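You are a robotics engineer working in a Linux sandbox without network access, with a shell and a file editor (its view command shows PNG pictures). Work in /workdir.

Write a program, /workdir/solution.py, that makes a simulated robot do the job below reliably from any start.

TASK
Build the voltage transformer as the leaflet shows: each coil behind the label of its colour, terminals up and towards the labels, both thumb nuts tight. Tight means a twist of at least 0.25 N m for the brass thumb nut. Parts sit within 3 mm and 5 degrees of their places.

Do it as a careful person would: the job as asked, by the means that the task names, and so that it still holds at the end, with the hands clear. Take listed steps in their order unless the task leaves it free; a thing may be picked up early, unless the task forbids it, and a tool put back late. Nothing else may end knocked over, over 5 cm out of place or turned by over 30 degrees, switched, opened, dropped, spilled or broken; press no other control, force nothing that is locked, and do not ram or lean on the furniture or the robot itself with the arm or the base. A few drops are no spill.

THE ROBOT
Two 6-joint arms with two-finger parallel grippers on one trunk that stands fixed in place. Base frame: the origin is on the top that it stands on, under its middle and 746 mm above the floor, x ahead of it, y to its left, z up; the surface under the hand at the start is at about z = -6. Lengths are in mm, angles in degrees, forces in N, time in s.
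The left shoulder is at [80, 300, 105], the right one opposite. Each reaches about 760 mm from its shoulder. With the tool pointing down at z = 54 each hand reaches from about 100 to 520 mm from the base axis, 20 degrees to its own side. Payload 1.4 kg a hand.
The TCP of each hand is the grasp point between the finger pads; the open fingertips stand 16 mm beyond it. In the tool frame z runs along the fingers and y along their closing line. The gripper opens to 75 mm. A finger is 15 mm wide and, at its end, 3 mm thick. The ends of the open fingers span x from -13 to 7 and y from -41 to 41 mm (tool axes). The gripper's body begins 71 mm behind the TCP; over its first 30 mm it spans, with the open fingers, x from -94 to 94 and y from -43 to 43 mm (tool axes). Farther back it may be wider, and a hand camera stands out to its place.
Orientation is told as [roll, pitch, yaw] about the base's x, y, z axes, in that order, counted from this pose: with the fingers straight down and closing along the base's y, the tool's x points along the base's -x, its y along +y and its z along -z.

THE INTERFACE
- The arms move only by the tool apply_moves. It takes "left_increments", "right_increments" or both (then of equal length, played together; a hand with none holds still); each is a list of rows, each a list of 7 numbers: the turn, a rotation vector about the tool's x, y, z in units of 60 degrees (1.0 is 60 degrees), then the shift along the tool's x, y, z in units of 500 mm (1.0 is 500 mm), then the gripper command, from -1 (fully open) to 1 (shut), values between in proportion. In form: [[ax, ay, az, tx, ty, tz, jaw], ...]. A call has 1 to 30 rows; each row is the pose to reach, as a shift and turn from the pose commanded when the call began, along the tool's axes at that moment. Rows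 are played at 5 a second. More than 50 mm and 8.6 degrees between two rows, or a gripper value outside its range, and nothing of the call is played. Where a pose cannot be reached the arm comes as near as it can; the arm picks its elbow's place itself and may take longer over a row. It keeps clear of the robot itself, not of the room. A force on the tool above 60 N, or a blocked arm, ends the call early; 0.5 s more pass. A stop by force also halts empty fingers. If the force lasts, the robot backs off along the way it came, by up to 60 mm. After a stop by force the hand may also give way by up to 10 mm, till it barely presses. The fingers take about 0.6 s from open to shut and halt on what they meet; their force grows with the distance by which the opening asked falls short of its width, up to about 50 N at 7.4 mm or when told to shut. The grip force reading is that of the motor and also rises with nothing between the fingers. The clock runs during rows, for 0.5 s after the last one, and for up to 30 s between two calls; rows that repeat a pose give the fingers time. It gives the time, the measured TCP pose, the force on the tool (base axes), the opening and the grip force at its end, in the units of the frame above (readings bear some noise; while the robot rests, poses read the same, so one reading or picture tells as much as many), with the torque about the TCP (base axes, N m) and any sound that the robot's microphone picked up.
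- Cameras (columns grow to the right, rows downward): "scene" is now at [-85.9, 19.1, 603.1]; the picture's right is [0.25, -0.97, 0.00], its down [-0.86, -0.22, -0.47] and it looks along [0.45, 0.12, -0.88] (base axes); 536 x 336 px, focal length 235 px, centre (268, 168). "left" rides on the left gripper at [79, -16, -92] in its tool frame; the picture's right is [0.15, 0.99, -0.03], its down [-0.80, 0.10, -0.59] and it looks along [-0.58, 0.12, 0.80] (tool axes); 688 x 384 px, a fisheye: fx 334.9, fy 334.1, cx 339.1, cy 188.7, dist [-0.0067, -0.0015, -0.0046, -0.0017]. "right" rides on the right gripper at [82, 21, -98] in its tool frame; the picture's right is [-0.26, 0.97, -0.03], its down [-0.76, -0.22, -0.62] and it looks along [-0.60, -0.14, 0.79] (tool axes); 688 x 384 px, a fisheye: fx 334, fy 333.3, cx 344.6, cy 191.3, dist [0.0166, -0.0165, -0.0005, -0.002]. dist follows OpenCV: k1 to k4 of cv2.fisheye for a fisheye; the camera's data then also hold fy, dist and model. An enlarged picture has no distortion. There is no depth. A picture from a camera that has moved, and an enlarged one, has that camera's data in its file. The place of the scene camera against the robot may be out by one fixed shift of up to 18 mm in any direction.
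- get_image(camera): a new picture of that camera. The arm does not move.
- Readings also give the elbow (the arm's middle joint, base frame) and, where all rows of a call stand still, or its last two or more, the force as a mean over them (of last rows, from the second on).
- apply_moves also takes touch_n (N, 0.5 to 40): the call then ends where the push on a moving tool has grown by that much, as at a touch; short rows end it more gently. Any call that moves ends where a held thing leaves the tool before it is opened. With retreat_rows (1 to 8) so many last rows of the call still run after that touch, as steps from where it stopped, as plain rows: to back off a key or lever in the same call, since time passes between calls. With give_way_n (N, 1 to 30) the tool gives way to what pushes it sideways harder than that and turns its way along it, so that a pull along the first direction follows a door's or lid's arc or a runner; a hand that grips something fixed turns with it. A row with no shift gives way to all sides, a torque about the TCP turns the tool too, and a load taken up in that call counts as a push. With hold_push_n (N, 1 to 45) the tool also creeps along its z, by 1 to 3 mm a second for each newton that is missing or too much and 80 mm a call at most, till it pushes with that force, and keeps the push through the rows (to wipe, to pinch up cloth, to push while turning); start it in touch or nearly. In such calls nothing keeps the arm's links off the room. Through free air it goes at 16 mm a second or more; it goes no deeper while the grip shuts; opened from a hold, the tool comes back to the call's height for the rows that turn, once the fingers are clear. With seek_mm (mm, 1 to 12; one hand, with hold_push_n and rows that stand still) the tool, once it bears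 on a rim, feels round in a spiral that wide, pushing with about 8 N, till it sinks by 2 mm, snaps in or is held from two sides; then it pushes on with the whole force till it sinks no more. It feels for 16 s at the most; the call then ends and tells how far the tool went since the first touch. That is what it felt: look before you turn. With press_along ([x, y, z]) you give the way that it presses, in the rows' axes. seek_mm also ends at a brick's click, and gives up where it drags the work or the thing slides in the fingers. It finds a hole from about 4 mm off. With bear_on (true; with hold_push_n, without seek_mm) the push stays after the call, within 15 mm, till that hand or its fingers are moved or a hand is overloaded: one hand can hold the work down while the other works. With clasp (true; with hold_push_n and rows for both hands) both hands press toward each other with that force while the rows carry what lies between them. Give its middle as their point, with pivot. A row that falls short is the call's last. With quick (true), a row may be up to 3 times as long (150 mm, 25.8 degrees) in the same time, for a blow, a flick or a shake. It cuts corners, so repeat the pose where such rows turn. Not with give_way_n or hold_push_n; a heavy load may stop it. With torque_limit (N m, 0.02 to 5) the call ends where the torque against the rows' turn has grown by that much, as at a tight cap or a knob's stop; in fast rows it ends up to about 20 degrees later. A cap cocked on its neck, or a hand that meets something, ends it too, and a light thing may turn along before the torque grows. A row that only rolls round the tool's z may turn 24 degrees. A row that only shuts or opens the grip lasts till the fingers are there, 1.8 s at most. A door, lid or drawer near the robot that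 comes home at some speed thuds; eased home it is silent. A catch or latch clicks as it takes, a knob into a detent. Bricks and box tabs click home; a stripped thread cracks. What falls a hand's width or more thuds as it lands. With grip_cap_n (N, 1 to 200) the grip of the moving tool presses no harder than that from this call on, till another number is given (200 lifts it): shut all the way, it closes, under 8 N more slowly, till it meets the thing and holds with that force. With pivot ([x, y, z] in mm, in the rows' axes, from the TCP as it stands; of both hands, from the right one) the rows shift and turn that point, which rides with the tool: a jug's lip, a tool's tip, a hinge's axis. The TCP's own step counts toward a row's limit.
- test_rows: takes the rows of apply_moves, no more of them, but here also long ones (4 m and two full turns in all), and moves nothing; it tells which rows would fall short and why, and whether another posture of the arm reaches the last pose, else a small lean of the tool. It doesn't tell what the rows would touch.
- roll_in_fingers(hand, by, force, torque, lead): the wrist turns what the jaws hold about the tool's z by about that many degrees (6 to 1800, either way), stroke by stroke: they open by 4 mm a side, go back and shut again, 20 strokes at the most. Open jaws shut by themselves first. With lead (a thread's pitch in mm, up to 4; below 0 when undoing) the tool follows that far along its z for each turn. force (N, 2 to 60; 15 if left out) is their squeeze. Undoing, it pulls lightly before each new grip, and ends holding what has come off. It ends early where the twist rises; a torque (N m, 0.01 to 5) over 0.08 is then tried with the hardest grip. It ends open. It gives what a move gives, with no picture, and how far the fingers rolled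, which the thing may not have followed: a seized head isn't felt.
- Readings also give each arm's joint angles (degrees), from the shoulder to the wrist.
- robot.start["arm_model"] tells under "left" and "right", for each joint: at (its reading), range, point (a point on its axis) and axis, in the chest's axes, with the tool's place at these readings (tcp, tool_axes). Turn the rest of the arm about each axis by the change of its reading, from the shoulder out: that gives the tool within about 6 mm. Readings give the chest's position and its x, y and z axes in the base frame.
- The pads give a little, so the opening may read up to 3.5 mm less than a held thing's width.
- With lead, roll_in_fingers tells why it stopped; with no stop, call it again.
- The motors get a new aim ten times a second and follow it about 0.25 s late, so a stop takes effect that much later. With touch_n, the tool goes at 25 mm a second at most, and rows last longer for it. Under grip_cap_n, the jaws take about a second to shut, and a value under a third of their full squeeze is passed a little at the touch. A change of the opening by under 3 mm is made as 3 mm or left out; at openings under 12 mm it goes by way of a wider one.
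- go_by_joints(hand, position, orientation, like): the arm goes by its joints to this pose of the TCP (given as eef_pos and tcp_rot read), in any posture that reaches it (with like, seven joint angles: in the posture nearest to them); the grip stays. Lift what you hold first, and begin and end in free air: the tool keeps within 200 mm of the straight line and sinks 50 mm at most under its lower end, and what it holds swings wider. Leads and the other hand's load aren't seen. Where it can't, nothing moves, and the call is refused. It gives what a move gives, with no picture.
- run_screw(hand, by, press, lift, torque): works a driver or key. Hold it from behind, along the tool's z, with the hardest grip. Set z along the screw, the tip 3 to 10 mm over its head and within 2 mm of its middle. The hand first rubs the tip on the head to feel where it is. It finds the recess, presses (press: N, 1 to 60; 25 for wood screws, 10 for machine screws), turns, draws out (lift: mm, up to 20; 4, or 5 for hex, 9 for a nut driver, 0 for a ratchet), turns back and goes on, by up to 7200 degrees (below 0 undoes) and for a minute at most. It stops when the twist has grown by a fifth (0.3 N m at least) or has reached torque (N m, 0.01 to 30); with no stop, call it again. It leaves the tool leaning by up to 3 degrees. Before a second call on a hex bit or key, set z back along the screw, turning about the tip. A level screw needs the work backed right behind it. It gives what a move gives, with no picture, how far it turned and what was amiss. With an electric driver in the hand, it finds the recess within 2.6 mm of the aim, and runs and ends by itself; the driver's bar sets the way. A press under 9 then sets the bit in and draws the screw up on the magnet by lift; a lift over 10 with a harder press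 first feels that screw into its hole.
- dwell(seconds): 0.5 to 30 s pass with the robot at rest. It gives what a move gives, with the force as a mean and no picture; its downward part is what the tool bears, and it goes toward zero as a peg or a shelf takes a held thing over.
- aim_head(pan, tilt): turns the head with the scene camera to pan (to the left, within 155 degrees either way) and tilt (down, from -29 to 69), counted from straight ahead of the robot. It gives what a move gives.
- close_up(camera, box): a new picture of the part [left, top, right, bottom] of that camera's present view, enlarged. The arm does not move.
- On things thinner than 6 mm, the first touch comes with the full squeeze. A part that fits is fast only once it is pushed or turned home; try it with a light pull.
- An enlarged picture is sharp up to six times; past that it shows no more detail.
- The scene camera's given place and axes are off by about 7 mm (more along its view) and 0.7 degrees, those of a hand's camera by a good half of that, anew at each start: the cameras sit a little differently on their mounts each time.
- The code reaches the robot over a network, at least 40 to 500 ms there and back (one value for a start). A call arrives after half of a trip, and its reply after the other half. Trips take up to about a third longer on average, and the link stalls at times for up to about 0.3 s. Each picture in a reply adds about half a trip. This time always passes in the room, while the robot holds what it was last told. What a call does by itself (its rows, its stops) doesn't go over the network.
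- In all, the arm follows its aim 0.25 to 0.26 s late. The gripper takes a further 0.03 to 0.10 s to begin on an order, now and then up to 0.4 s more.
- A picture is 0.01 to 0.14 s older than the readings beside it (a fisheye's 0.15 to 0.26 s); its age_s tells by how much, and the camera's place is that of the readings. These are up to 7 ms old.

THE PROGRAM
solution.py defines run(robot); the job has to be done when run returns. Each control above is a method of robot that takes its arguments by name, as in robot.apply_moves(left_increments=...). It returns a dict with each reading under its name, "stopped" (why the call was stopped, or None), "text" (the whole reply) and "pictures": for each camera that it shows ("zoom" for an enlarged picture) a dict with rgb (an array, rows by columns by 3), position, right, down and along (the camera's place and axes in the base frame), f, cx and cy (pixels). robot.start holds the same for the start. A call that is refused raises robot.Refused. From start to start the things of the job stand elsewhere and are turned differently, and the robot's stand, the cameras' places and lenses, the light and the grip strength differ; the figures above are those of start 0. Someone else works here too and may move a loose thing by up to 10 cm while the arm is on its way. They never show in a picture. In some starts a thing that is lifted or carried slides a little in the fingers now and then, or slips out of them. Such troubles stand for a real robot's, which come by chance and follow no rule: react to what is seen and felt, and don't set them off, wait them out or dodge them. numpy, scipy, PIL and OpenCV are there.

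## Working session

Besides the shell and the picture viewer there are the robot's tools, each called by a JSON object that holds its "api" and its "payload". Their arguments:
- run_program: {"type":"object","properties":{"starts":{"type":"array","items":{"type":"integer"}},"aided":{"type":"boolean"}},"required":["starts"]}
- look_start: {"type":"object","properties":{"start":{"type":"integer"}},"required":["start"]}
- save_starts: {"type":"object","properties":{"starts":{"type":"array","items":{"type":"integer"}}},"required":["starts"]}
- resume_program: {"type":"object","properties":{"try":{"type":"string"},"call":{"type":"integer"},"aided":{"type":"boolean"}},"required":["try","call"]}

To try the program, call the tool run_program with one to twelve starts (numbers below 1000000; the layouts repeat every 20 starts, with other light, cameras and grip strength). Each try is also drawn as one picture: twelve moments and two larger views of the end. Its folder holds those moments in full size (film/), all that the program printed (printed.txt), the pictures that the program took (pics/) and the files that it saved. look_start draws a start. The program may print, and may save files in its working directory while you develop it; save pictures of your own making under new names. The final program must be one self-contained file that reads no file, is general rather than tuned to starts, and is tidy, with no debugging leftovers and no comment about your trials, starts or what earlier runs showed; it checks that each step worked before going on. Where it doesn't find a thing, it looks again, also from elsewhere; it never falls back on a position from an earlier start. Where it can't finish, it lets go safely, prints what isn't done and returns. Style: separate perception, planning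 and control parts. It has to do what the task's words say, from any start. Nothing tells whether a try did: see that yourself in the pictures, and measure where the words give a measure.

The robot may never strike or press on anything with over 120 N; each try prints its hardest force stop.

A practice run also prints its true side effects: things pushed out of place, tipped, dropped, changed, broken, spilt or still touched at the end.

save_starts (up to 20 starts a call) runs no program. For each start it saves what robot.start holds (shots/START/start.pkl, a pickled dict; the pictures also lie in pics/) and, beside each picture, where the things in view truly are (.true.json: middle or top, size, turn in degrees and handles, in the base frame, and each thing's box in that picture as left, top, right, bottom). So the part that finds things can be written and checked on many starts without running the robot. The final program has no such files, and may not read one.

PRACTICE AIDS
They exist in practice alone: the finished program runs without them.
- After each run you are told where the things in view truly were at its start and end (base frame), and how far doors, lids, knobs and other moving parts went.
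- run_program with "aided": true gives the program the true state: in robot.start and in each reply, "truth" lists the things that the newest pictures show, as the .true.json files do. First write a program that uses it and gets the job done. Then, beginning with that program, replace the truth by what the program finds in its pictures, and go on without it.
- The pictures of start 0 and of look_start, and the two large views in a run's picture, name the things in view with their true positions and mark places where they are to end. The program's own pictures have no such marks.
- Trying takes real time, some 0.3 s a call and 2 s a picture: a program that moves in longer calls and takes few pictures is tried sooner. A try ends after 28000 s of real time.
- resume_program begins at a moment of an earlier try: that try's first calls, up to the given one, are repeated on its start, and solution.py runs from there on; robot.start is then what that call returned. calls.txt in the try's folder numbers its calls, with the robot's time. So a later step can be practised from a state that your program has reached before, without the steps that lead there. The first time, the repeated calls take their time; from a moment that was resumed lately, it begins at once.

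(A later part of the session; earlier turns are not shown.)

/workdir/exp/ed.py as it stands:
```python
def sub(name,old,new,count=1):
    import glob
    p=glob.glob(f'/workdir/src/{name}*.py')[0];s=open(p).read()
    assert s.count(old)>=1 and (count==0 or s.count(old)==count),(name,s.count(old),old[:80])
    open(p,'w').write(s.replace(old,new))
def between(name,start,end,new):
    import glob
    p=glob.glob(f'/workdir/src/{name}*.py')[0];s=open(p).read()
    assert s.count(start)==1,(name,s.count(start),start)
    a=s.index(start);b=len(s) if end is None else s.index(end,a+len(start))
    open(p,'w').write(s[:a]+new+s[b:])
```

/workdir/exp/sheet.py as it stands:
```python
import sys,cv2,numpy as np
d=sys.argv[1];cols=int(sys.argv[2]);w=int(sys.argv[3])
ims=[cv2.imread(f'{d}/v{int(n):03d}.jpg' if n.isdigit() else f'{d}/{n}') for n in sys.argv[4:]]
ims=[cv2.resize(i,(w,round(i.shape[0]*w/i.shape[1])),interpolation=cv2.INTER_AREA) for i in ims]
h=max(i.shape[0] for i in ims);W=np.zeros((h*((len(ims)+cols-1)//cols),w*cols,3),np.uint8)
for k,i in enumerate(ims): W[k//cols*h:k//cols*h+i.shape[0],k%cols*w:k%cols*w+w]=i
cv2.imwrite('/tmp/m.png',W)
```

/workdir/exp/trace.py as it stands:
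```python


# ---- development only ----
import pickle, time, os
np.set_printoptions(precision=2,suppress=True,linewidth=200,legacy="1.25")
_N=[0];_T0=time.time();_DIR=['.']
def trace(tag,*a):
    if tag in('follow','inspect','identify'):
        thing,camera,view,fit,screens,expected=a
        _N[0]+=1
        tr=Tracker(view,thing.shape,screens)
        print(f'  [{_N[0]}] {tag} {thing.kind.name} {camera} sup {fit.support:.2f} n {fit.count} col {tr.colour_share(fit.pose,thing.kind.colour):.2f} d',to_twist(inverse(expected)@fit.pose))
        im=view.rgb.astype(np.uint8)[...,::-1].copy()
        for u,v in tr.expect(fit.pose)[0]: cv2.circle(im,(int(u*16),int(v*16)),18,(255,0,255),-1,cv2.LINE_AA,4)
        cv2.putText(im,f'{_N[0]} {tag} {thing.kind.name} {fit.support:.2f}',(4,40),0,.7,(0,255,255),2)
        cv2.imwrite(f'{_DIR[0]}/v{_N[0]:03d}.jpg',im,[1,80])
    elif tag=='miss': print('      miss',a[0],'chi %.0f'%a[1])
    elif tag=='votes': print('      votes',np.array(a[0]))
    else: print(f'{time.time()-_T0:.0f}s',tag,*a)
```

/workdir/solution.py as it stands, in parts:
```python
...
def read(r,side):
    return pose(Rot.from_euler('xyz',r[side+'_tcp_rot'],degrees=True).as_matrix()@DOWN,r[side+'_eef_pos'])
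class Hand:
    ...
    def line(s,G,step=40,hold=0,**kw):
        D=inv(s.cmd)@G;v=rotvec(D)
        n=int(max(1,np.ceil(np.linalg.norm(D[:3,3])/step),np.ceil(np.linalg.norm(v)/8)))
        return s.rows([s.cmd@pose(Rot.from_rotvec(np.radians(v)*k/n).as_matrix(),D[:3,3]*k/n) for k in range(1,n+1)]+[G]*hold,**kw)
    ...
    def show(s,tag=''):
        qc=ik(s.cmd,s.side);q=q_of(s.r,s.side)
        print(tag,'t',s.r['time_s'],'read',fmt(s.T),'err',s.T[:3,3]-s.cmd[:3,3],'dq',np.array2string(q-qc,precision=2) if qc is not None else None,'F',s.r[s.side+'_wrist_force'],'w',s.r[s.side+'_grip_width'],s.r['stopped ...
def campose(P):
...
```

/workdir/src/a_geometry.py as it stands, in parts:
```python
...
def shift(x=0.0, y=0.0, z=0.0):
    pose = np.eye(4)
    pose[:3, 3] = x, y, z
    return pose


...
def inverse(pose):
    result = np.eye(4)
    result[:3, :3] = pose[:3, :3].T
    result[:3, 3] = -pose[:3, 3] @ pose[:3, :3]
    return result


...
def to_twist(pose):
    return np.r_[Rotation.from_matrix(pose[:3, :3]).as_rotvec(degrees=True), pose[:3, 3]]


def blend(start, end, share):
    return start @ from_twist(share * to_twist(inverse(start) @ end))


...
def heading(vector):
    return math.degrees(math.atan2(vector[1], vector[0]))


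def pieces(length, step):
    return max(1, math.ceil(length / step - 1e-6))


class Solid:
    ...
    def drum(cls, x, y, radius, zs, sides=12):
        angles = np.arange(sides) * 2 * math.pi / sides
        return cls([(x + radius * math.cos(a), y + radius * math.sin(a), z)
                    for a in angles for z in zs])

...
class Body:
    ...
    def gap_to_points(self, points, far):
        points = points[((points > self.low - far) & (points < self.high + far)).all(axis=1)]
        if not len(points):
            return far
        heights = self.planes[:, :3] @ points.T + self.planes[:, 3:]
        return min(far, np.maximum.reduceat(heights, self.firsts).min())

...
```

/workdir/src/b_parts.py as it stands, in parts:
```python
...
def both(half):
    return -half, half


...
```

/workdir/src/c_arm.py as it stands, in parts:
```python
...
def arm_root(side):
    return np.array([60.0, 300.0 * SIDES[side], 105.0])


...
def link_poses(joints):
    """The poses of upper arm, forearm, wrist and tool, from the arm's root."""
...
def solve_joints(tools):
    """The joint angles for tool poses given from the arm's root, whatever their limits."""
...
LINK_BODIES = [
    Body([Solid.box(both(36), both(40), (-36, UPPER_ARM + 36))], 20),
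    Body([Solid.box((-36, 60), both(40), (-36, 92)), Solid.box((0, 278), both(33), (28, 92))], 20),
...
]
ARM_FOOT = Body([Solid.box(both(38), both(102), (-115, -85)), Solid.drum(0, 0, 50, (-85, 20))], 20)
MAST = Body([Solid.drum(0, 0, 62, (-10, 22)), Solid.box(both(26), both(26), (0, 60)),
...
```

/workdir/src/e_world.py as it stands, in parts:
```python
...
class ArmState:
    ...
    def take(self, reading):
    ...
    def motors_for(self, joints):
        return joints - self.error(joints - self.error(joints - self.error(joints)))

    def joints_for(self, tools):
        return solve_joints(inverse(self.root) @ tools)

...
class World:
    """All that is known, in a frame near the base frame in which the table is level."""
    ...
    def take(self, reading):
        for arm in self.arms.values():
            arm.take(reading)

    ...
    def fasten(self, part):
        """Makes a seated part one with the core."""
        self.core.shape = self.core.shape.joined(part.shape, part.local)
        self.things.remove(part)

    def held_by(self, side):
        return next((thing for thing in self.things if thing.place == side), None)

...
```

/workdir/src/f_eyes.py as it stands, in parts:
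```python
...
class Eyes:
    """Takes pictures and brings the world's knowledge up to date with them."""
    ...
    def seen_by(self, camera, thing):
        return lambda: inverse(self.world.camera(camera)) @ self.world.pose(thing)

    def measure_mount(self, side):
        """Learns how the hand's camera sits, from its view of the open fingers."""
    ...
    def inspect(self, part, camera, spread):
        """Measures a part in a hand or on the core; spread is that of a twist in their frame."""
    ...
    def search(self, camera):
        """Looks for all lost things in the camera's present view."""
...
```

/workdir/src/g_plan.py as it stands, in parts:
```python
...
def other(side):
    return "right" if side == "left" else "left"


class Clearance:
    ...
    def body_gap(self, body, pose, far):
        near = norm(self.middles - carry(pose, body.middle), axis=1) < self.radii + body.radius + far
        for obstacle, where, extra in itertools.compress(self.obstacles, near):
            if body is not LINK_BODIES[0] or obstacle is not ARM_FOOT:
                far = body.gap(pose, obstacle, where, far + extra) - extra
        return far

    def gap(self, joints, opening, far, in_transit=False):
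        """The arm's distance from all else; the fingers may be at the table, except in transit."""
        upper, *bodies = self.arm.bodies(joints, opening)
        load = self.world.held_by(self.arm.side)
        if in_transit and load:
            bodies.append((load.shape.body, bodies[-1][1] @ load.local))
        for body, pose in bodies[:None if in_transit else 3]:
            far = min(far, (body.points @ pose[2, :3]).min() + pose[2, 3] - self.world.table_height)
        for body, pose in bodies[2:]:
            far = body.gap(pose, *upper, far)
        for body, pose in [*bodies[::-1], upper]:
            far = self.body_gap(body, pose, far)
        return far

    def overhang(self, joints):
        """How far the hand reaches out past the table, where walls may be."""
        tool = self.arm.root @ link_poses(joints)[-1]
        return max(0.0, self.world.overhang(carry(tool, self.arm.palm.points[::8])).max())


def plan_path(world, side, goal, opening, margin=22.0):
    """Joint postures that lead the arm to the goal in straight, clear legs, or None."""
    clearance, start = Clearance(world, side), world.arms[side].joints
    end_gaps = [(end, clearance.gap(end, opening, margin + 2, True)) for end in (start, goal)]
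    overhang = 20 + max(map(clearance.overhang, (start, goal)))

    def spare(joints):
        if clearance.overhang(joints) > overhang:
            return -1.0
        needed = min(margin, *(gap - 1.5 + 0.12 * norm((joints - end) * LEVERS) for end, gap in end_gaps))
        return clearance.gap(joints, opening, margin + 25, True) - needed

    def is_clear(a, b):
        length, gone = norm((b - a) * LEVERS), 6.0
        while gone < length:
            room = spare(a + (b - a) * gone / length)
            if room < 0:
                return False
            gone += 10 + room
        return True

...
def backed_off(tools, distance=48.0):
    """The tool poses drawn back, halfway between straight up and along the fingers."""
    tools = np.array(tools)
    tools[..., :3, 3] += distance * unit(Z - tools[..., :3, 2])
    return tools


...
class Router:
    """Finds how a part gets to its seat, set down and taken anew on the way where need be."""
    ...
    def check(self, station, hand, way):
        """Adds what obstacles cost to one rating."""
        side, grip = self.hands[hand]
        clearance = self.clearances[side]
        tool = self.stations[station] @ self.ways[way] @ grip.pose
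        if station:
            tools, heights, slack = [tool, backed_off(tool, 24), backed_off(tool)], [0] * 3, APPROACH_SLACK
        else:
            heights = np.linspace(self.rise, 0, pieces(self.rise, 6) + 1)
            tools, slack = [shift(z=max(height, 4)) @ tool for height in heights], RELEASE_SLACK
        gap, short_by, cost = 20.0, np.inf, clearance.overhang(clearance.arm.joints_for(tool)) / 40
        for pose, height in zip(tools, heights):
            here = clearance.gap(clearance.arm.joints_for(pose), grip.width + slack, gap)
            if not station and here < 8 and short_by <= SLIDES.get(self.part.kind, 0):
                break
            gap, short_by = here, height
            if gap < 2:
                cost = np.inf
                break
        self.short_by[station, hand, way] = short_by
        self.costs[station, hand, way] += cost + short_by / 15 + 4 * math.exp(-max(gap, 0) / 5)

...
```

```bash
cd /workdir && python3 - <<'EOF'
exec(open('/workdir/exp/ed.py').read())
sub('c_','both(36), both(40), (-36, UPPER_ARM + 36)','both(36), both(40), (36, UPPER_ARM + 36)')
sub('c_','Solid.drum(0, 0, 50, (-85, 20))','Solid.drum(0, 0, 56, (-85, 36))')
between('g_','    def gap(self, joints','    def overhang','''    def gaps(self, joints, opening, far, in_transit=False):
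        """Each link's distance from all else. The fingers may be at the table, except in transit."""
        bodies = self.arm.bodies(joints, opening)
        load = self.world.held_by(self.arm.side)
        if in_transit and load:
            bodies.append((load.shape.body, bodies[-1][1] @ load.local))
        gaps = np.array([self.body_gap(body, pose, far) for body, pose in bodies], float)
        for index, (body, pose) in enumerate(bodies[3:], 3):
            gaps[index] = body.gap(pose, *bodies[0], gaps[index])
            if in_transit or body is self.arm.palm:
                lowest = (body.points @ pose[2, :3]).min() + pose[2, 3]
                gaps[index] = min(gaps[index], lowest - self.world.table_height)
        return gaps

''')
between('g_','    end_gaps = [','    def is_clear','''    end_gaps = [(end, clearance.gaps(end, opening, margin + 2, True)) for end in (start, goal)]
    overhang = 20 + max(map(clearance.overhang, (start, goal)))

    def spare(joints):
        if clearance.overhang(joints) > overhang:
            return -1.0
        needed = np.min([gaps - 1.5 + 0.1 * norm((joints - end) * LEVERS) for end, gaps in end_gaps], axis=0)
        needed[0] = min(needed[0], margin / 3)
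        return (clearance.gaps(joints, opening, margin + 25, True) - np.minimum(needed, margin)).min()

''')
sub('g_','here = clearance.gap(clearance.arm.joints_for(pose), grip.width + slack, gap)','here = clearance.gaps(clearance.arm.joints_for(pose), grip.width + slack, gap).min()')
sub('a_','''        points = points[((points > self.low - far) & (points < self.high + far)).all(axis=1)]
''','''        points = points[(np.maximum(self.low - points, points - self.high) < max(far, 0)).all(axis=1)]
''')
EOF
cat > src/h_control.py <<'EOF'


# ======================================================================================
# Control: moving the arms
# ======================================================================================

class Setback(Exception):
    """A step went wrong in a way that a new attempt may mend."""


class Arm:
    """Drives one arm to true poses, making up for its learnt errors, its sag and its friction."""

    def __init__(self, robot, world, side, aims):
        self.robot, self.world, self.side, self.state = robot, world, side, world.arms[side]
        self.aims = aims  # the motor angles last commanded, of both arms
        self.lead = np.zeros(6)  # how far the command has to lie beyond the wanted motor angles
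        self.wanted = self.state.motors
        self.opening = FULL_OPENING
        self.reading = robot.start

    def send(self, aims, openings, **options):
        """Plays motor angles with openings as the rows of one call; tells why it was stopped."""
        back = inverse(link_poses(self.aims[self.side])[-1])
        rows = [[*to_twist(back @ link_poses(aim)[-1]) / np.repeat([60, 500], 3), 1 - 2 * opening / FULL_OPENING]
                for aim, opening in zip(aims, openings)]
        self.reading = self.robot.apply_moves(**{self.side + "_increments": np.array(rows).tolist()}, **options)
        self.world.take(self.reading)
        self.aims[self.side], self.opening = aims[-1], openings[-1]
        if self.reading["stopped"]:
            trace("stopped", self.reading["text"][:300])
            self.aims.update({side: arm.motors for side, arm in self.world.arms.items()})
        return self.reading["stopped"]

    def aims_along(self, path, step):
        """Motor angles for rows that lead through the postures, at most step mm apart."""
        aims = [self.aims[self.side]]
        for joints in path:
            self.wanted = self.state.motors_for(joints)
            aim = np.clip(self.wanted + self.lead, JOINT_LOW - 1, JOINT_HIGH + 1)
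            tools = [link_poses(between)[-1] for between in np.linspace(aims[-1], aim, 5)]
            twists = 4 * np.array([to_twist(inverse(a) @ b) for a, b in zip(tools, tools[1:])])
            count = max(pieces(norm(twists[:, :3], axis=1).max(), 7.0), pieces(norm(twists[:, 3:], axis=1).max(), step))
            aims += list(np.linspace(aims[-1], aim, count + 1)[1:])
        return aims[1:]

    def follow(self, path, step=30.0, rest=2):
        aims = self.aims_along(path, step)
        aims += aims[-1:] * rest
        for rows in np.array_split(aims, pieces(len(aims), 30)):
            stop = self.send(rows, [self.opening] * len(rows))
            if stop:
                raise Setback(stop)

    def travel(self, goal, short_by=0.0):
        """Goes to a posture on a clear path, or stops that far before its end."""
        path = plan_path(self.world, self.side, goal, max(self.opening, self.state.opening))
        if path is None:
            raise Setback("the arm has no clear path")
        path.insert(0, self.state.joints)
        gone = np.cumsum([0, *norm(np.diff(path, axis=0) * LEVERS, axis=1)])
        end = gone[-1] - short_by
        if end > 0:
            last = np.array([np.interp(end, gone, angles) for angles in np.transpose(path)])
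            self.follow(path[1:np.searchsorted(gone, end)] + [last])

    def glide(self, tool, step=8.0, rest=2):
        """Moves the tool on a straight line."""
        here = self.state.tool
        count = pieces(norm(tool[:3, 3] - here[:3, 3]), 15)
        tools = np.array([blend(here, tool, share) for share in np.linspace(0, 1, count + 1)[1:]])
        self.follow(self.state.joints_for(tools), step, rest)

    def lag(self):
        """By what shift the tool has come to rest short of where it was sent."""
        return (link_poses(self.wanted)[-1] - link_poses(self.state.motors)[-1])[:3, 3]

    def learn_lead(self, gain=0.7, bearing=False):
        """Makes up for the last move's lag in the next. While bearing on something, not in height."""
        wanted = self.wanted
        if bearing:
            wanted = solve_joints(shift(z=-self.lag()[2]) @ link_poses(wanted)[-1])
        self.lead = np.clip(self.lead + gain * (wanted - self.state.motors), -6, 6)

    def settle(self, tool, tolerance=1.2):
        for _ in range(5):
            self.glide(tool)
            self.learn_lead()
            if norm(self.lag() * (1, 1, 1.5)) < tolerance:
                break

    def open(self, opening, rows=4):
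        self.send([self.aims[self.side]] * rows, [min(opening, FULL_OPENING)] * rows)

    def shut(self, force):
        self.send([self.aims[self.side]] * 7, [0.0] * 7, grip_cap_n=force)

    def fold(self):
        if norm((self.state.joints - FOLDED) * LEVERS) > 25:
            self.lead = np.zeros(6)
            self.travel(FOLDED)
EOF
cat > src/i_job.py <<'EOF'


# ======================================================================================
# Control: the steps of the job
# ======================================================================================

SQUEEZE = {COLLAR: 30.0, RED_COIL: 35.0, BLUE_COIL: 35.0}  # N; metal takes the hardest grip
HARDEST = 200.0


class Fitter:
    def __init__(self, robot):
        self.robot = robot
        self.world = World(robot.start)
        self.eyes = Eyes(robot, self.world)
        aims = {side: arm.motors for side, arm in self.world.arms.items()}
        self.arms = {side: Arm(robot, self.world, side, aims) for side in SIDES}

    # Looking round

    def lost(self):
        return [thing for thing in self.world.things if not thing.place]

    def aim_head(self, pan, tilt):
        self.world.take(self.robot.aim_head(pan=float(pan), tilt=float(tilt)))
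        self.robot.dwell(seconds=0.5)

    def take_bearings(self, side, count=2):
        """Measures the nearest things in the hand camera's view, which tells where the arm is."""
        things = sorted((thing for thing in self.world.things if thing.place == "table" and thing.kind is not LEAFLET),
                        key=lambda thing: norm(self.eyes.seen_by(side, thing)()[:3, 3]) / thing.shape.body.radius ** 0.5)
        return len(list(itertools.islice((thing for thing in things if self.eyes.follow(thing, side)), count)))

    def get_ready(self):
        world = self.world
        self.eyes.search("scene")
        for side in SIDES:
            self.eyes.measure_mount(side)
            self.take_bearings(side)
        leaflet = world.things[0]
        for side, arm in self.arms.items():
            tool = arm.state.tool
            if leaflet.place and arm.state.palm.gap(tool, leaflet.shape.body, world.pose(leaflet), 50) < 50:
                along = world.pose(leaflet)[:3, 0]
                arm.glide(shift(*110 * along * np.sign(along @ (arm_root(side) - tool[:3, 3]))) @ tool, 15, 0)
            arm.fold()
        self.look_round()
        for side, arm in self.arms.items():
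            toward = np.clip(heading(world.pose(world.core)[:3, 3] - arm_root(side)), -50, 50)
            for wrist in ((-15, 20, 35), (-25, -20, -35)):
                arm.travel(np.array([toward, -15, 0, *wrist]))
                self.take_bearings(side)
            arm.fold()

    def look_round(self):
        for pan, tilt in ((0, 58), (40, 55), (-40, 55)):
            if self.lost():
                self.aim_head(pan, tilt)
                self.eyes.search("scene")

    # Taking and setting down

    def see_lying(self, part, side):
        seen = self.eyes.follow(part, side)
        if not seen:
            part.place = None
            self.eyes.search(side)
            raise Setback(f"the {part.kind.name} isn't where it was")

    def see_held(self, part):
        arm = self.arms[part.place]
        if not self.eyes.inspect(part, arm.side, (1, 3, 1, 2, 0.7, 2)):
            raise Setback(f"the {part.kind.name} isn't in the fingers")

    def pick(self, part, hold):
        world, arm = self.world, self.arms[hold.side]
        grip = inverse(world.pose(part)) @ hold.pose @ hold.grip.pose
        self.arms[other(hold.side)].fold()
        arm.lead = np.zeros(6)
        arm.opening = min(hold.grip.width + APPROACH_SLACK, FULL_OPENING)
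        arm.travel(arm.state.joints_for(backed_off(world.pose(part) @ grip)))
        self.see_lying(part, arm.side)
        arm.glide(backed_off(world.pose(part) @ grip, 9))
        arm.learn_lead()
        self.see_lying(part, arm.side)
        arm.settle(world.pose(part) @ grip)
        arm.shut(SQUEEZE.get(part.kind, HARDEST))
        trace("width", arm.state.opening, arm.reading[arm.side + "_finger_force"])
        part.place, part.local = arm.side, inverse(hold.grip.pose)
        arm.glide(shift(z=10) @ arm.state.tool, 4, 0)
        arm.glide(backed_off(arm.state.tool, 40))
        arm.learn_lead()
        self.see_held(part)

    def set_down(self, part, hold):
        world, arm = self.world, self.arms[hold.side]
        arm.travel(arm.state.joints_for(backed_off(hold.pose @ inverse(part.local))))
        arm.learn_lead()
        self.take_bearings(arm.side, 1)
        self.see_held(part)
        tool = hold.pose @ inverse(part.local)
        arm.settle(shift(z=8) @ tool, 2.5)
        arm.glide(shift(z=-2.5) @ tool, 3)
        world.put(part, "table", world.pose(part), 3)
        arm.open(hold.grip.width + APPROACH_SLACK)
        arm.lead = np.zeros(6)
        arm.glide(backed_off(tool))
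        self.see_lying(part, arm.side)

    # Fitting

    def off_seat(self, part, seat):
        return to_twist(inverse(self.world.pose(self.world.core) @ seat) @ self.world.pose(part))

    def tool_over(self, part, seat, height):
        return self.world.pose(self.world.core) @ shift(z=height) @ seat @ inverse(part.local)

    def bring_over(self, part, seat):
        arm = self.arms[part.place]
        for short_by in (60, 0):
            arm.travel(arm.state.joints_for(self.tool_over(part, seat, HOVER - seat[2, 3])), short_by)
            arm.learn_lead()
            self.see_held(part)
            self.eyes.follow(self.world.core, arm.side)

    def lower(self, part, seat, mouth, end):
        """Lowers the part, by sight, past the mouth to the end; both are heights over its seat."""
        arm = self.arms[part.place]
        waits = presses = 0
        for _ in range(60):
            off = self.off_seat(part, seat)
            height, miss = off[5], norm(off[3:5]) + (0 if part.kind is NUT else 0.4 * abs(off[2]))
            trace("lower", off, "mouth %.1f" % (height - mouth), "lag", arm.lag(), "lead", arm.lead, arm.reading[arm.side + "_wrist_force"])
            if height < end + 0.7:
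                return
            if height > mouth + 3.5:
                goal = max(mouth + 2, min(height - 3, mouth + 0.3 * (height - mouth)))
            elif height > mouth + 0.8 and miss > 0.7 + 0.15 * waits:
                goal, waits = mouth + 2, waits + 1
            elif height > mouth - 3:
                goal, presses = min(height, mouth) - 3, presses + 1
                if presses % 6 == 0:
                    goal, waits = mouth + 6, 0
            else:
                goal = max(end - 0.7, height - 8)
            arm.glide(self.tool_over(part, seat, goal), 8 if goal > mouth else 2)
            arm.learn_lead(0.6, bearing=goal < mouth)
            self.see_held(part)
            self.eyes.follow(self.world.core, arm.side)
        raise Setback(f"the {part.kind.name} doesn't go on")

    def put_on(self, part, hold):
        world, arm = self.world, self.arms[hold.side]
        seat = inverse(world.pose(world.core)) @ hold.pose
        self.bring_over(part, seat)
        mouth = (LIMB_TOP if part.kind in SLIDES else STUD_TOP) - seat[2, 3]
        if part.kind is NUT:
            return self.screw_on(part, seat, mouth)
        self.lower(part, seat, mouth, hold.short_by)
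        clear = self.tool_over(part, seat, HOVER - seat[2, 3])
        arm.open(hold.grip.width + RELEASE_SLACK)
        part.place, part.local = "core", seat
        arm.lead = np.zeros(6)
        arm.glide(clear, 12)
        self.eyes.follow(world.core, arm.side)
        seen = self.eyes.inspect(part, arm.side, (1, 1, 1.5, 0.7, 0.7, 3))
        trace("seated", part.kind.name, seen, self.off_seat(part, seat))
        world.fasten(part)

    def fit(self, kind, seat):
        world = self.world
        part = next(thing for thing in world.things if thing.kind is kind)
        while part in world.things:
            route = Router(world, part, seat).route()
            if route is None:
                raise Setback("no route")
            if part.place == "table":
                self.pick(part, route[0])
            elif route[0].is_seat:
                self.put_on(part, route[0])
            else:
                self.set_down(part, route[0])

    def build(self):
        self.get_ready()
        red = np.sign(self.world.red_side) * LIMB_X
        for kind, x, z in ((COLLAR, red, RAIL_TOP), (COLLAR, -red, RAIL_TOP),
                           (RED_COIL, red, RAIL_TOP + COLLAR_HEIGHT), (BLUE_COIL, -red, RAIL_TOP + COLLAR_HEIGHT),
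                           (YOKE, 0, LIMB_TOP), (BAR, 0, LIMB_TOP + YOKE_HEIGHT)):
            self.fit(kind, shift(x, 0, z))


def run(robot):
    Fitter(robot).build()
EOF
cat > mk.sh <<'EOF'
#!/bin/bash
cd /workdir; cat src/*.py exp/trace.py "$@" > solution.py; python3 -m py_compile solution.py
EOF
chmod +x mk.sh; ./mk.sh
```

```text
(no output)
```

{"api": "run_program", "payload": {"starts": [6], "aided": true}}

```text
start 6: the program crashed; ended at 385 s after 297 calls; force stops 0; side effects: wv blue is still touched; picture: runs/011_start6/film.png
truly, at the start (base frame, mm): transformer core middle [215.0, 43.0, 70.0], turned 2.0 degrees; pressboard collar middle [170.0, 185.0, 0.0], turned 156.0 degrees; red coil middle [320.0, 159.0, 26.0], turned -118.0 degrees; pressboard collar middle [391.0, 38.0, 0.0], turned -158.0 degrees; blue coil middle [329.0, -185.0, 26.0], turned -91.0 degrees; iron yoke middle [418.0, 290.0, 8.0], turned 67.0 degrees; clamp bar middle [223.0, -265.0, 0.0], turned 122.0 degrees; brass thumb nut middle [222.0, 271.0, 2.0], turned 139.0 degrees; brass thumb nut middle [292.0, -375.0, 2.0], turned -21.0 degrees; transformer leaflet middle [607.0, 103.0, 128.0], turned -90.0 degrees
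truly, at the end (base frame, mm): transformer core middle [215.0, 43.0, 70.0], turned 2.0 degrees; red coil middle [180.0, 42.0, 74.0], turned 2.0 degrees; pressboard collar middle [180.0, 41.0, 39.0], turned -177.0 degrees; blue coil middle [249.0, 45.0, 82.0], turned 3.0 degrees; iron yoke middle [418.0, 290.0, 8.0], turned 67.0 degrees; clamp bar middle [223.0, -265.0, 0.0], turned 122.0 degrees; brass thumb nut middle [222.0, 271.0, 2.0], turned 139.0 degrees; brass thumb nut middle [292.0, -375.0, 2.0], turned -21.0 degrees; transformer leaflet middle [607.0, 103.0, 128.0], turned -90.0 degrees
0.22  0.01]
  [163] follow core left sup 0.81 n 231 col 0.22 d [ 0.01 -0.26  0.11  0.7  -0.13  0.22]
      miss [ 0.01 -0.26  0.11  0.7  -0.13  0.22] chi 1
441s lower [ 0.07  0.18 -0.36 -0.15 -0.4  33.24] mouth -20.9 lag [ 0.37  0.69 -2.17] lead [-0.13  0.07 -0.44 -0.48  0.84  0.74] [-0.2, -0.1, 0.5]
  [164] inspect blue coil left sup 0.93 n 73 col 0.78 d [ 0.03 -0.03  0.1   0.09  0.07  0.01]
  [165] follow core left sup 0.76 n 222 col 0.17 d [ 0.03 -0.07 -0.07 -0.09 -0.05 -0.21]
      miss [ 0.03 -0.07 -0.07 -0.09 -0.05 -0.21] chi 0
446s lower [-0.16  0.12  0.19 -0.08 -0.37 26.67] mouth -27.4 lag [ 0.55  0.66 -1.18] lead [-0.11  0.06 -0.41 -0.49  0.97  0.69] [0.6, -0.8, 0.6]
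  [166] inspect blue coil left sup 0.93 n 73 col 0.66 d [ 0.06 -0.05  0.13  0.08  0.08  0.01]
  [167] follow core left sup 0.77 n 235 col 0.11 d [-0.04 -0.05 -0.06  0.06 -0.1  -0.02]
      miss [-0.04 -0.05 -0.06  0.06 -0.1  -0.02] chi 0
451s lower [-0.08  0.07  0.45  0.07 -0.2  19.8 ] mouth -34.3 lag [-0.01  0.29 -1.1 ] lead [-0.14  0.01 -0.34 -0.57  1.03  0.49] [-1.1, -0.3, 0.5]
  [168] inspect blue coil left sup 0.90 n 72 col 0.25 d [ 0.02  0.01  0.1   0.17  0.04 -0.01]
  [169] follow core left sup 0.76 n 255 col 0.07 d [-0.04 -0.02 -0.07  0.11 -0.04  0.31]
      miss [-0.04 -0.02 -0.07  0.11 -0.04  0.31] chi 0
457s lower [ 0.14 -0.1   0.52  0.19  0.22 13.73] mouth -40.4 lag [ 0.06 -0.   -2.23] lead [-0.05 -0.09 -0.24 -0.75  0.86  0.18] [0.4, 0.6, 0.8]
  [170] inspect blue coil left sup 0.91 n 68 col 0.00 d [ 0.01  0.03  0.21  0.35  0.09 -0.04]
Traceback (most recent call last):
  File "solution.py", line 1697, in run
    Fitter(robot).build()
    ~~~~~~~~~~~~~~~~~~~^^
  File "solution.py", line 1693, in build
    self.fit(kind, shift(x, 0, z))
    ~~~~~~~~^^^^^^^^^^^^^^^^^^^^^^
  File "solution.py", line 1683, in fit
    self.put_on(part, route[0])
    ~~~~~~~~~~~^^^^^^^^^^^^^^^^
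  File "solution.py", line 1662, in put_on
    self.lower(part, seat, mouth, hold.short_by)
    ~~~~~~~~~~^^^^^^^^^^^^^^^^^^^^^^^^^^^^^^^^^^
  File "solution.py", line 1651, in lower
    self.see_held(part)
    ~~~~~~~~~~~~~^^^^^^
  File "solution.py", line 1576, in see_held
    raise Setback(f"the {part.kind.name} isn't in the fingers")
<run_path>.Setback: the blue coil isn't in the fingers
```

```bash
cd /workdir; grep -v "miss" runs/011_start6/printed.txt | sed 's/ lead.*//; s/  */ /g' | cut -c1-110 | sed -n '14,85p'; grep "seated\|width\|route" runs/011_start6/printed.txt | cut -c1-160; grep -o "chi.*" runs/011_start6/printed.txt | cut -c5- | sort -n | tail -12 | tr '\n' ' '; python3 exp/sheet.py runs/011_start6 4 360 34 35 44 45 150 151 169 170
```

```text
 [11] identify yoke scene sup 0.98 n 188 col 0.57 d [0. 0. 0. 0. 0. 0.]
 [12] follow yoke left sup 0.99 n 169 col 0.71 d [ 3.39 0.03 4.36 8.48 4.88 -5.05]
 [13] identify thumb nut scene sup 0.89 n 107 col 0.69 d [0. 0. 0. 0. 0. 0.]
 [14] follow red coil left sup 1.00 n 198 col 0.72 d [ 0.55 -0.02 0.18 -2.8 -0.67 -0.55]
 [15] follow yoke left sup 0.96 n 188 col 0.50 d [ 0.08 0.15 -0.18 0.18 -0.28 -0.85]
 [16] follow blue coil left sup 0.98 n 249 col 0.58 d [-0.49 0.83 0.18 -5.06 -6.1 -6.94]
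 [17] follow clamp bar left sup 0.99 n 182 col 0.79 d [-0.1 -0.27 0.01 0.47 0.8 0.08]
 [18] follow core right sup 0.79 n 559 col 0.79 d [ -1.27 4.81 -1.49 -19.31 -14.55 -9.4 ]
 [19] follow red coil right sup 0.99 n 181 col 0.66 d [ 0.21 -0.04 0.06 1.2 -0.28 0.16]
47s route collar 2.1 114 [('right', array([395., 36.]), 42, 0.5, 0), ('right', array([183., 40.]), 42, 1.6, 12
 [20] follow collar right sup 0.96 n 166 col 0.88 d [-0.27 0.41 0.19 -0.66 0.32 -0.31]
 [21] follow collar right sup 0.98 n 164 col 0.86 d [-0.22 0.02 0.07 -0.06 0.7 -0.27]
57s width 53.1 27.0
 [22] inspect collar right sup 1.00 n 125 col 0.83 d [ 0.05 0.08 0.2 -1.5 0.05 0.54]
63s route collar 1.3 2 [('right', array([184., 40.]), 42, 1.3, 12)]
 [23] inspect collar right sup 0.98 n 125 col 0.91 d [-0.23 0.15 -0.49 1.31 -0.12 -0.19]
 [24] inspect collar right sup 0.98 n 124 col 0.92 d [-0.01 -0.04 -0.08 0.13 -0.05 -0.04]
 [25] follow core right sup 0.86 n 309 col 0.53 d [ 0.29 0.24 0.31 -1.22 1.54 0.81]
71s lower [ -0.1 -0.08 -0.09 0.17 -0.66 123.67] mouth 60.6 lag [ 0.04 -0.61 -1.48]
 [26] inspect collar right sup 0.96 n 116 col 0.91 d [-0.06 -0. -0.12 0.09 -0.02 -0.01]
 [27] follow core right sup 0.91 n 441 col 0.78 d [ 0.03 0.11 0.08 -0.53 -0.3 -1.02]
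75s lower [-0.24 -0.17 -0.23 0.02 -0.34 81.26] mouth 18.2 lag [-0.09 0.44 1.04]
 [28] inspect collar right sup 0.97 n 117 col 0.91 d [ 0.04 -0.03 0.02 -0.02 0.01 0.02]
 [29] follow core right sup 0.92 n 449 col 0.80 d [ 0.01 0.02 -0.16 0.59 -0.46 0.13]
79s lower [ 0.11 0.35 -0.27 -0.93 0.14 67.75] mouth 4.6 lag [-0.56 1.16 0.67]
 [30] inspect collar right sup 0.97 n 118 col 0.92 d [-0. 0. 0.02 -0.01 0.01 0.01]
 [31] follow core right sup 0.94 n 447 col 0.81 d [0.05 0.05 0.07 0.05 0.13 0.12]
83s lower [ 0.09 0.29 -0.17 -0.01 -0.36 64.94] mouth 1.8 lag [-1.03 0.09 -0.02]
 [32] inspect collar right sup 0.97 n 117 col 0.95 d [ 0.01 -0.03 -0.03 0.05 -0.01 -0.01]
 [33] follow core right sup 0.96 n 463 col 0.81 d [ 0.1 -0.02 0.02 0.13 0.08 0.3 ]
87s lower [-0.05 -0.07 -0.2 0.36 -0.35 58.8 ] mouth -4.3 lag [ 0.07 -0.51 1.08]
 [34] inspect collar right sup 0.95 n 74 col 0.97 d [ 0.07 0.11 0.09 -0.28 0.02 0.09]
 [35] follow core right sup 0.92 n 502 col 0.80 d [ 0.03 0.03 -0.02 -0.12 -0.13 -0.11]
91s lower [-0.1 -0.18 -0.12 0.22 -0.28 50.89] mouth -12.2 lag [ 0.18 -0.47 0.22]
 [36] inspect collar right sup 0.95 n 82 col 0.98 d [ 0.05 0.02 -0. -0. -0.03 -0.04]
 [37] follow core right sup 0.92 n 515 col 0.78 d [ 0.05 -0. -0.01 -0.03 -0.02 -0.07]
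96s lower [-0.04 -0.16 -0.11 0.28 -0.21 44.02] mouth -19.1 lag [-0.16 -0.2 -1.05]
 [38] inspect collar right sup 0.95 n 82 col 0.97 d [-0.02 0.01 0.03 -0.03 0.03 0.04]
 [39] follow core right sup 0.88 n 528 col 0.76 d [ 0.06 0.01 0.03 0.12 -0.07 -0.17]
100s lower [ 0.03 -0.07 -0.02 0.21 -0.17 37.38] mouth -25.7 lag [-0.81 0.03 -1.17]
 [40] inspect collar right sup 0.95 n 82 col 0.98 d [ 0.01 0. 0. 0.01 -0.02 -0.02]
 [41] follow core right sup 0.87 n 512 col 0.76 d [ 0.03 0.01 0.04 0. -0.2 0.17]
104s lower [ 0.04 -0.06 0. 0.17 -0.07 30.55] mouth -32.5 lag [ 0.31 -0.12 -1.31]
 [42] inspect collar right sup 0.94 n 70 col 0.98 d [ 0.04 0.02 0.08 -0.12 0.05 0.07]
 [43] follow core right sup 0.87 n 521 col 0.74 d [ 0.11 -0.02 -0.02 0.49 0.16 0.09]
109s lower [ 0.12 -0.01 0.05 0.15 -0.03 24.16] mouth -38.9 lag [-0.69 -0.29 -1.62]
 [44] inspect collar right sup 0.95 n 81 col 0.99 d [-0.01 0.01 -0.05 0.09 -0.06 -0.09]
 [45] follow core right sup 0.84 n 505 col 0.73 d [ 0.09 0.04 0.02 -0.48 -0.17 -0.16]
113s lower [ 0.05 -0.12 0.01 0.18 0.08 17.57] mouth -45.5 lag [ 0.82 0.03 -1.35]
 [46] inspect collar right sup 0.94 n 70 col 0.98 d [ 0.02 0. 0.07 -0.11 0.04 0.07]
 [47] follow core right sup 0.85 n 486 col 0.70 d [ 0.07 -0.03 -0.02 -0.11 0.28 0.34]
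117s lower [ 0.1 0.02 0.07 0.22 0.16 12.44] mouth -50.7 lag [ 0.16 -0.5 -1.65]
 [48] inspect collar right sup 0.94 n 69 col 0.98 d [ 0.03 0.01 0.05 -0.04 -0. -0.01]
 [49] follow core right sup 0.85 n 483 col 0.71 d [ 0.04 -0.04 0.07 -0.45 0.38 0.09]
121s lower [ 0.12 0.07 0.15 0.19 0.21 12.14] mouth -51.0 lag [ 0.51 -0.4 -1.26]
 [50] follow core right sup 0.85 n 288 col 0.55 d [ 0.03 -0.01 0.28 -1.13 0.62 -0. ]
125s seated collar False [0. 0. 0. 0. 0. 0.]
127s route collar 2.3 111 [('right', array([174., 183.]), 36, 0.3, 0), ('right', array([254., 42.]), 36, 2.0, 
 [51] follow collar right sup 0.98 n 166 col 0.86 d [ 0.48 -0.11 0.12 0.97 0.32 -0.22]
 [52] follow collar right sup 0.98 n 166 col 0.92 d [ 0.12 0.11 -0.1 -0.13 -0.37 -0.13]
136s width 53.0 25.7
 [53] inspect collar right sup 0.97 n 139 col 0.96 d [ 0.1 0.32 -0.09 0.7 -0.02 0.16]
140s route collar 1.8 2 [('right', array([254., 42.]), 36, 1.8, 18)]
 [54] inspect collar right sup 1.00 n 141 col 0.89 d [ 0.09 -0.11 0.14 -0.6 0. 0.13]
 [55] inspect collar right sup 0.97 n 139 col 0.90 d [-0.12 0.1 -0.23 0.71 -0.06 -0.21]
 [56] follow core right sup 0.85 n 391 col 0.54 d [-0.08 0.1 0.14 -0.5 0. -0.75]
149s lower [ -0.18 0.17 -0.71 1.85 -2.57 124.82] mouth 61.7 lag [-2.11 -1.5 -1.16]
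 [57] inspect collar right sup 0.97 n 131 col 0.85 d [ 0.03 -0.03 0.01 -0.08 0.03 0.06]
 [58] follow core right sup 0.87 n 531 col 0.56 d [ 0.14 0. 0.19 -0.82 0.89 0.83]
154s lower [ 0.91 1.33 -0.28 -5.71 2.91 76.35] mouth 13.3 lag [3.39 4.69 4.05]
 [59] inspect collar right sup 0.97 n 131 col 0.79 d [ 0.02 -0. -0.01 -0.02 -0. 0. ]
 [60] follow core right sup 0.85 n 524 col 0.58 d [-0.05 0.05 0.11 -0.31 -0.13 -0.16]
47s route collar 2.1 114 [('right', array([395.,  36.]), 42, 0.5, 0), ('right', array([183.,  40.]), 42, 1.6, 12)]
57s width 53.1 27.0
63s route collar 1.3 2 [('right', array([184.,  40.]), 42, 1.3, 12)]
125s seated collar False [0. 0. 0. 0. 0. 0.]
127s route collar 2.3 111 [('right', array([174., 183.]), 36, 0.3, 0), ('right', array([254.,  42.]), 36, 2.0, 18)]
136s width 53.0 25.7
140s route collar 1.8 2 [('right', array([254.,  42.]), 36, 1.8, 18)]
220s seated collar False [0. 0. 0. 0. 0. 0.]
220s route red coil 2.8 6 [('left', array([324., 157.]), -36, 0.9, 0), ('left', array([184.,  39.]), -36, 1.9, 0)]
232s width 55.0 31.1
237s route red coil 1.8 1 [('left', array([184.,  40.]), -36, 1.8, 0)]
361s seated red coil False [0. 0. 0. 0. 0. 0.]
361s route blue coil 1.2 11 [('left', array([ 334., -187.]), 36, 0.3, 0), ('left', array([254.,  43.]), 36, 0.9, 0)]
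373s width 55.5 33.2
378s route blue coil 0.6 1 [('left', array([254.,  43.]), 36, 0.6, 0)]
    self.put_on(part, route[0])
1 1 2 2 2 2 3 3 4 6 6 9 
```

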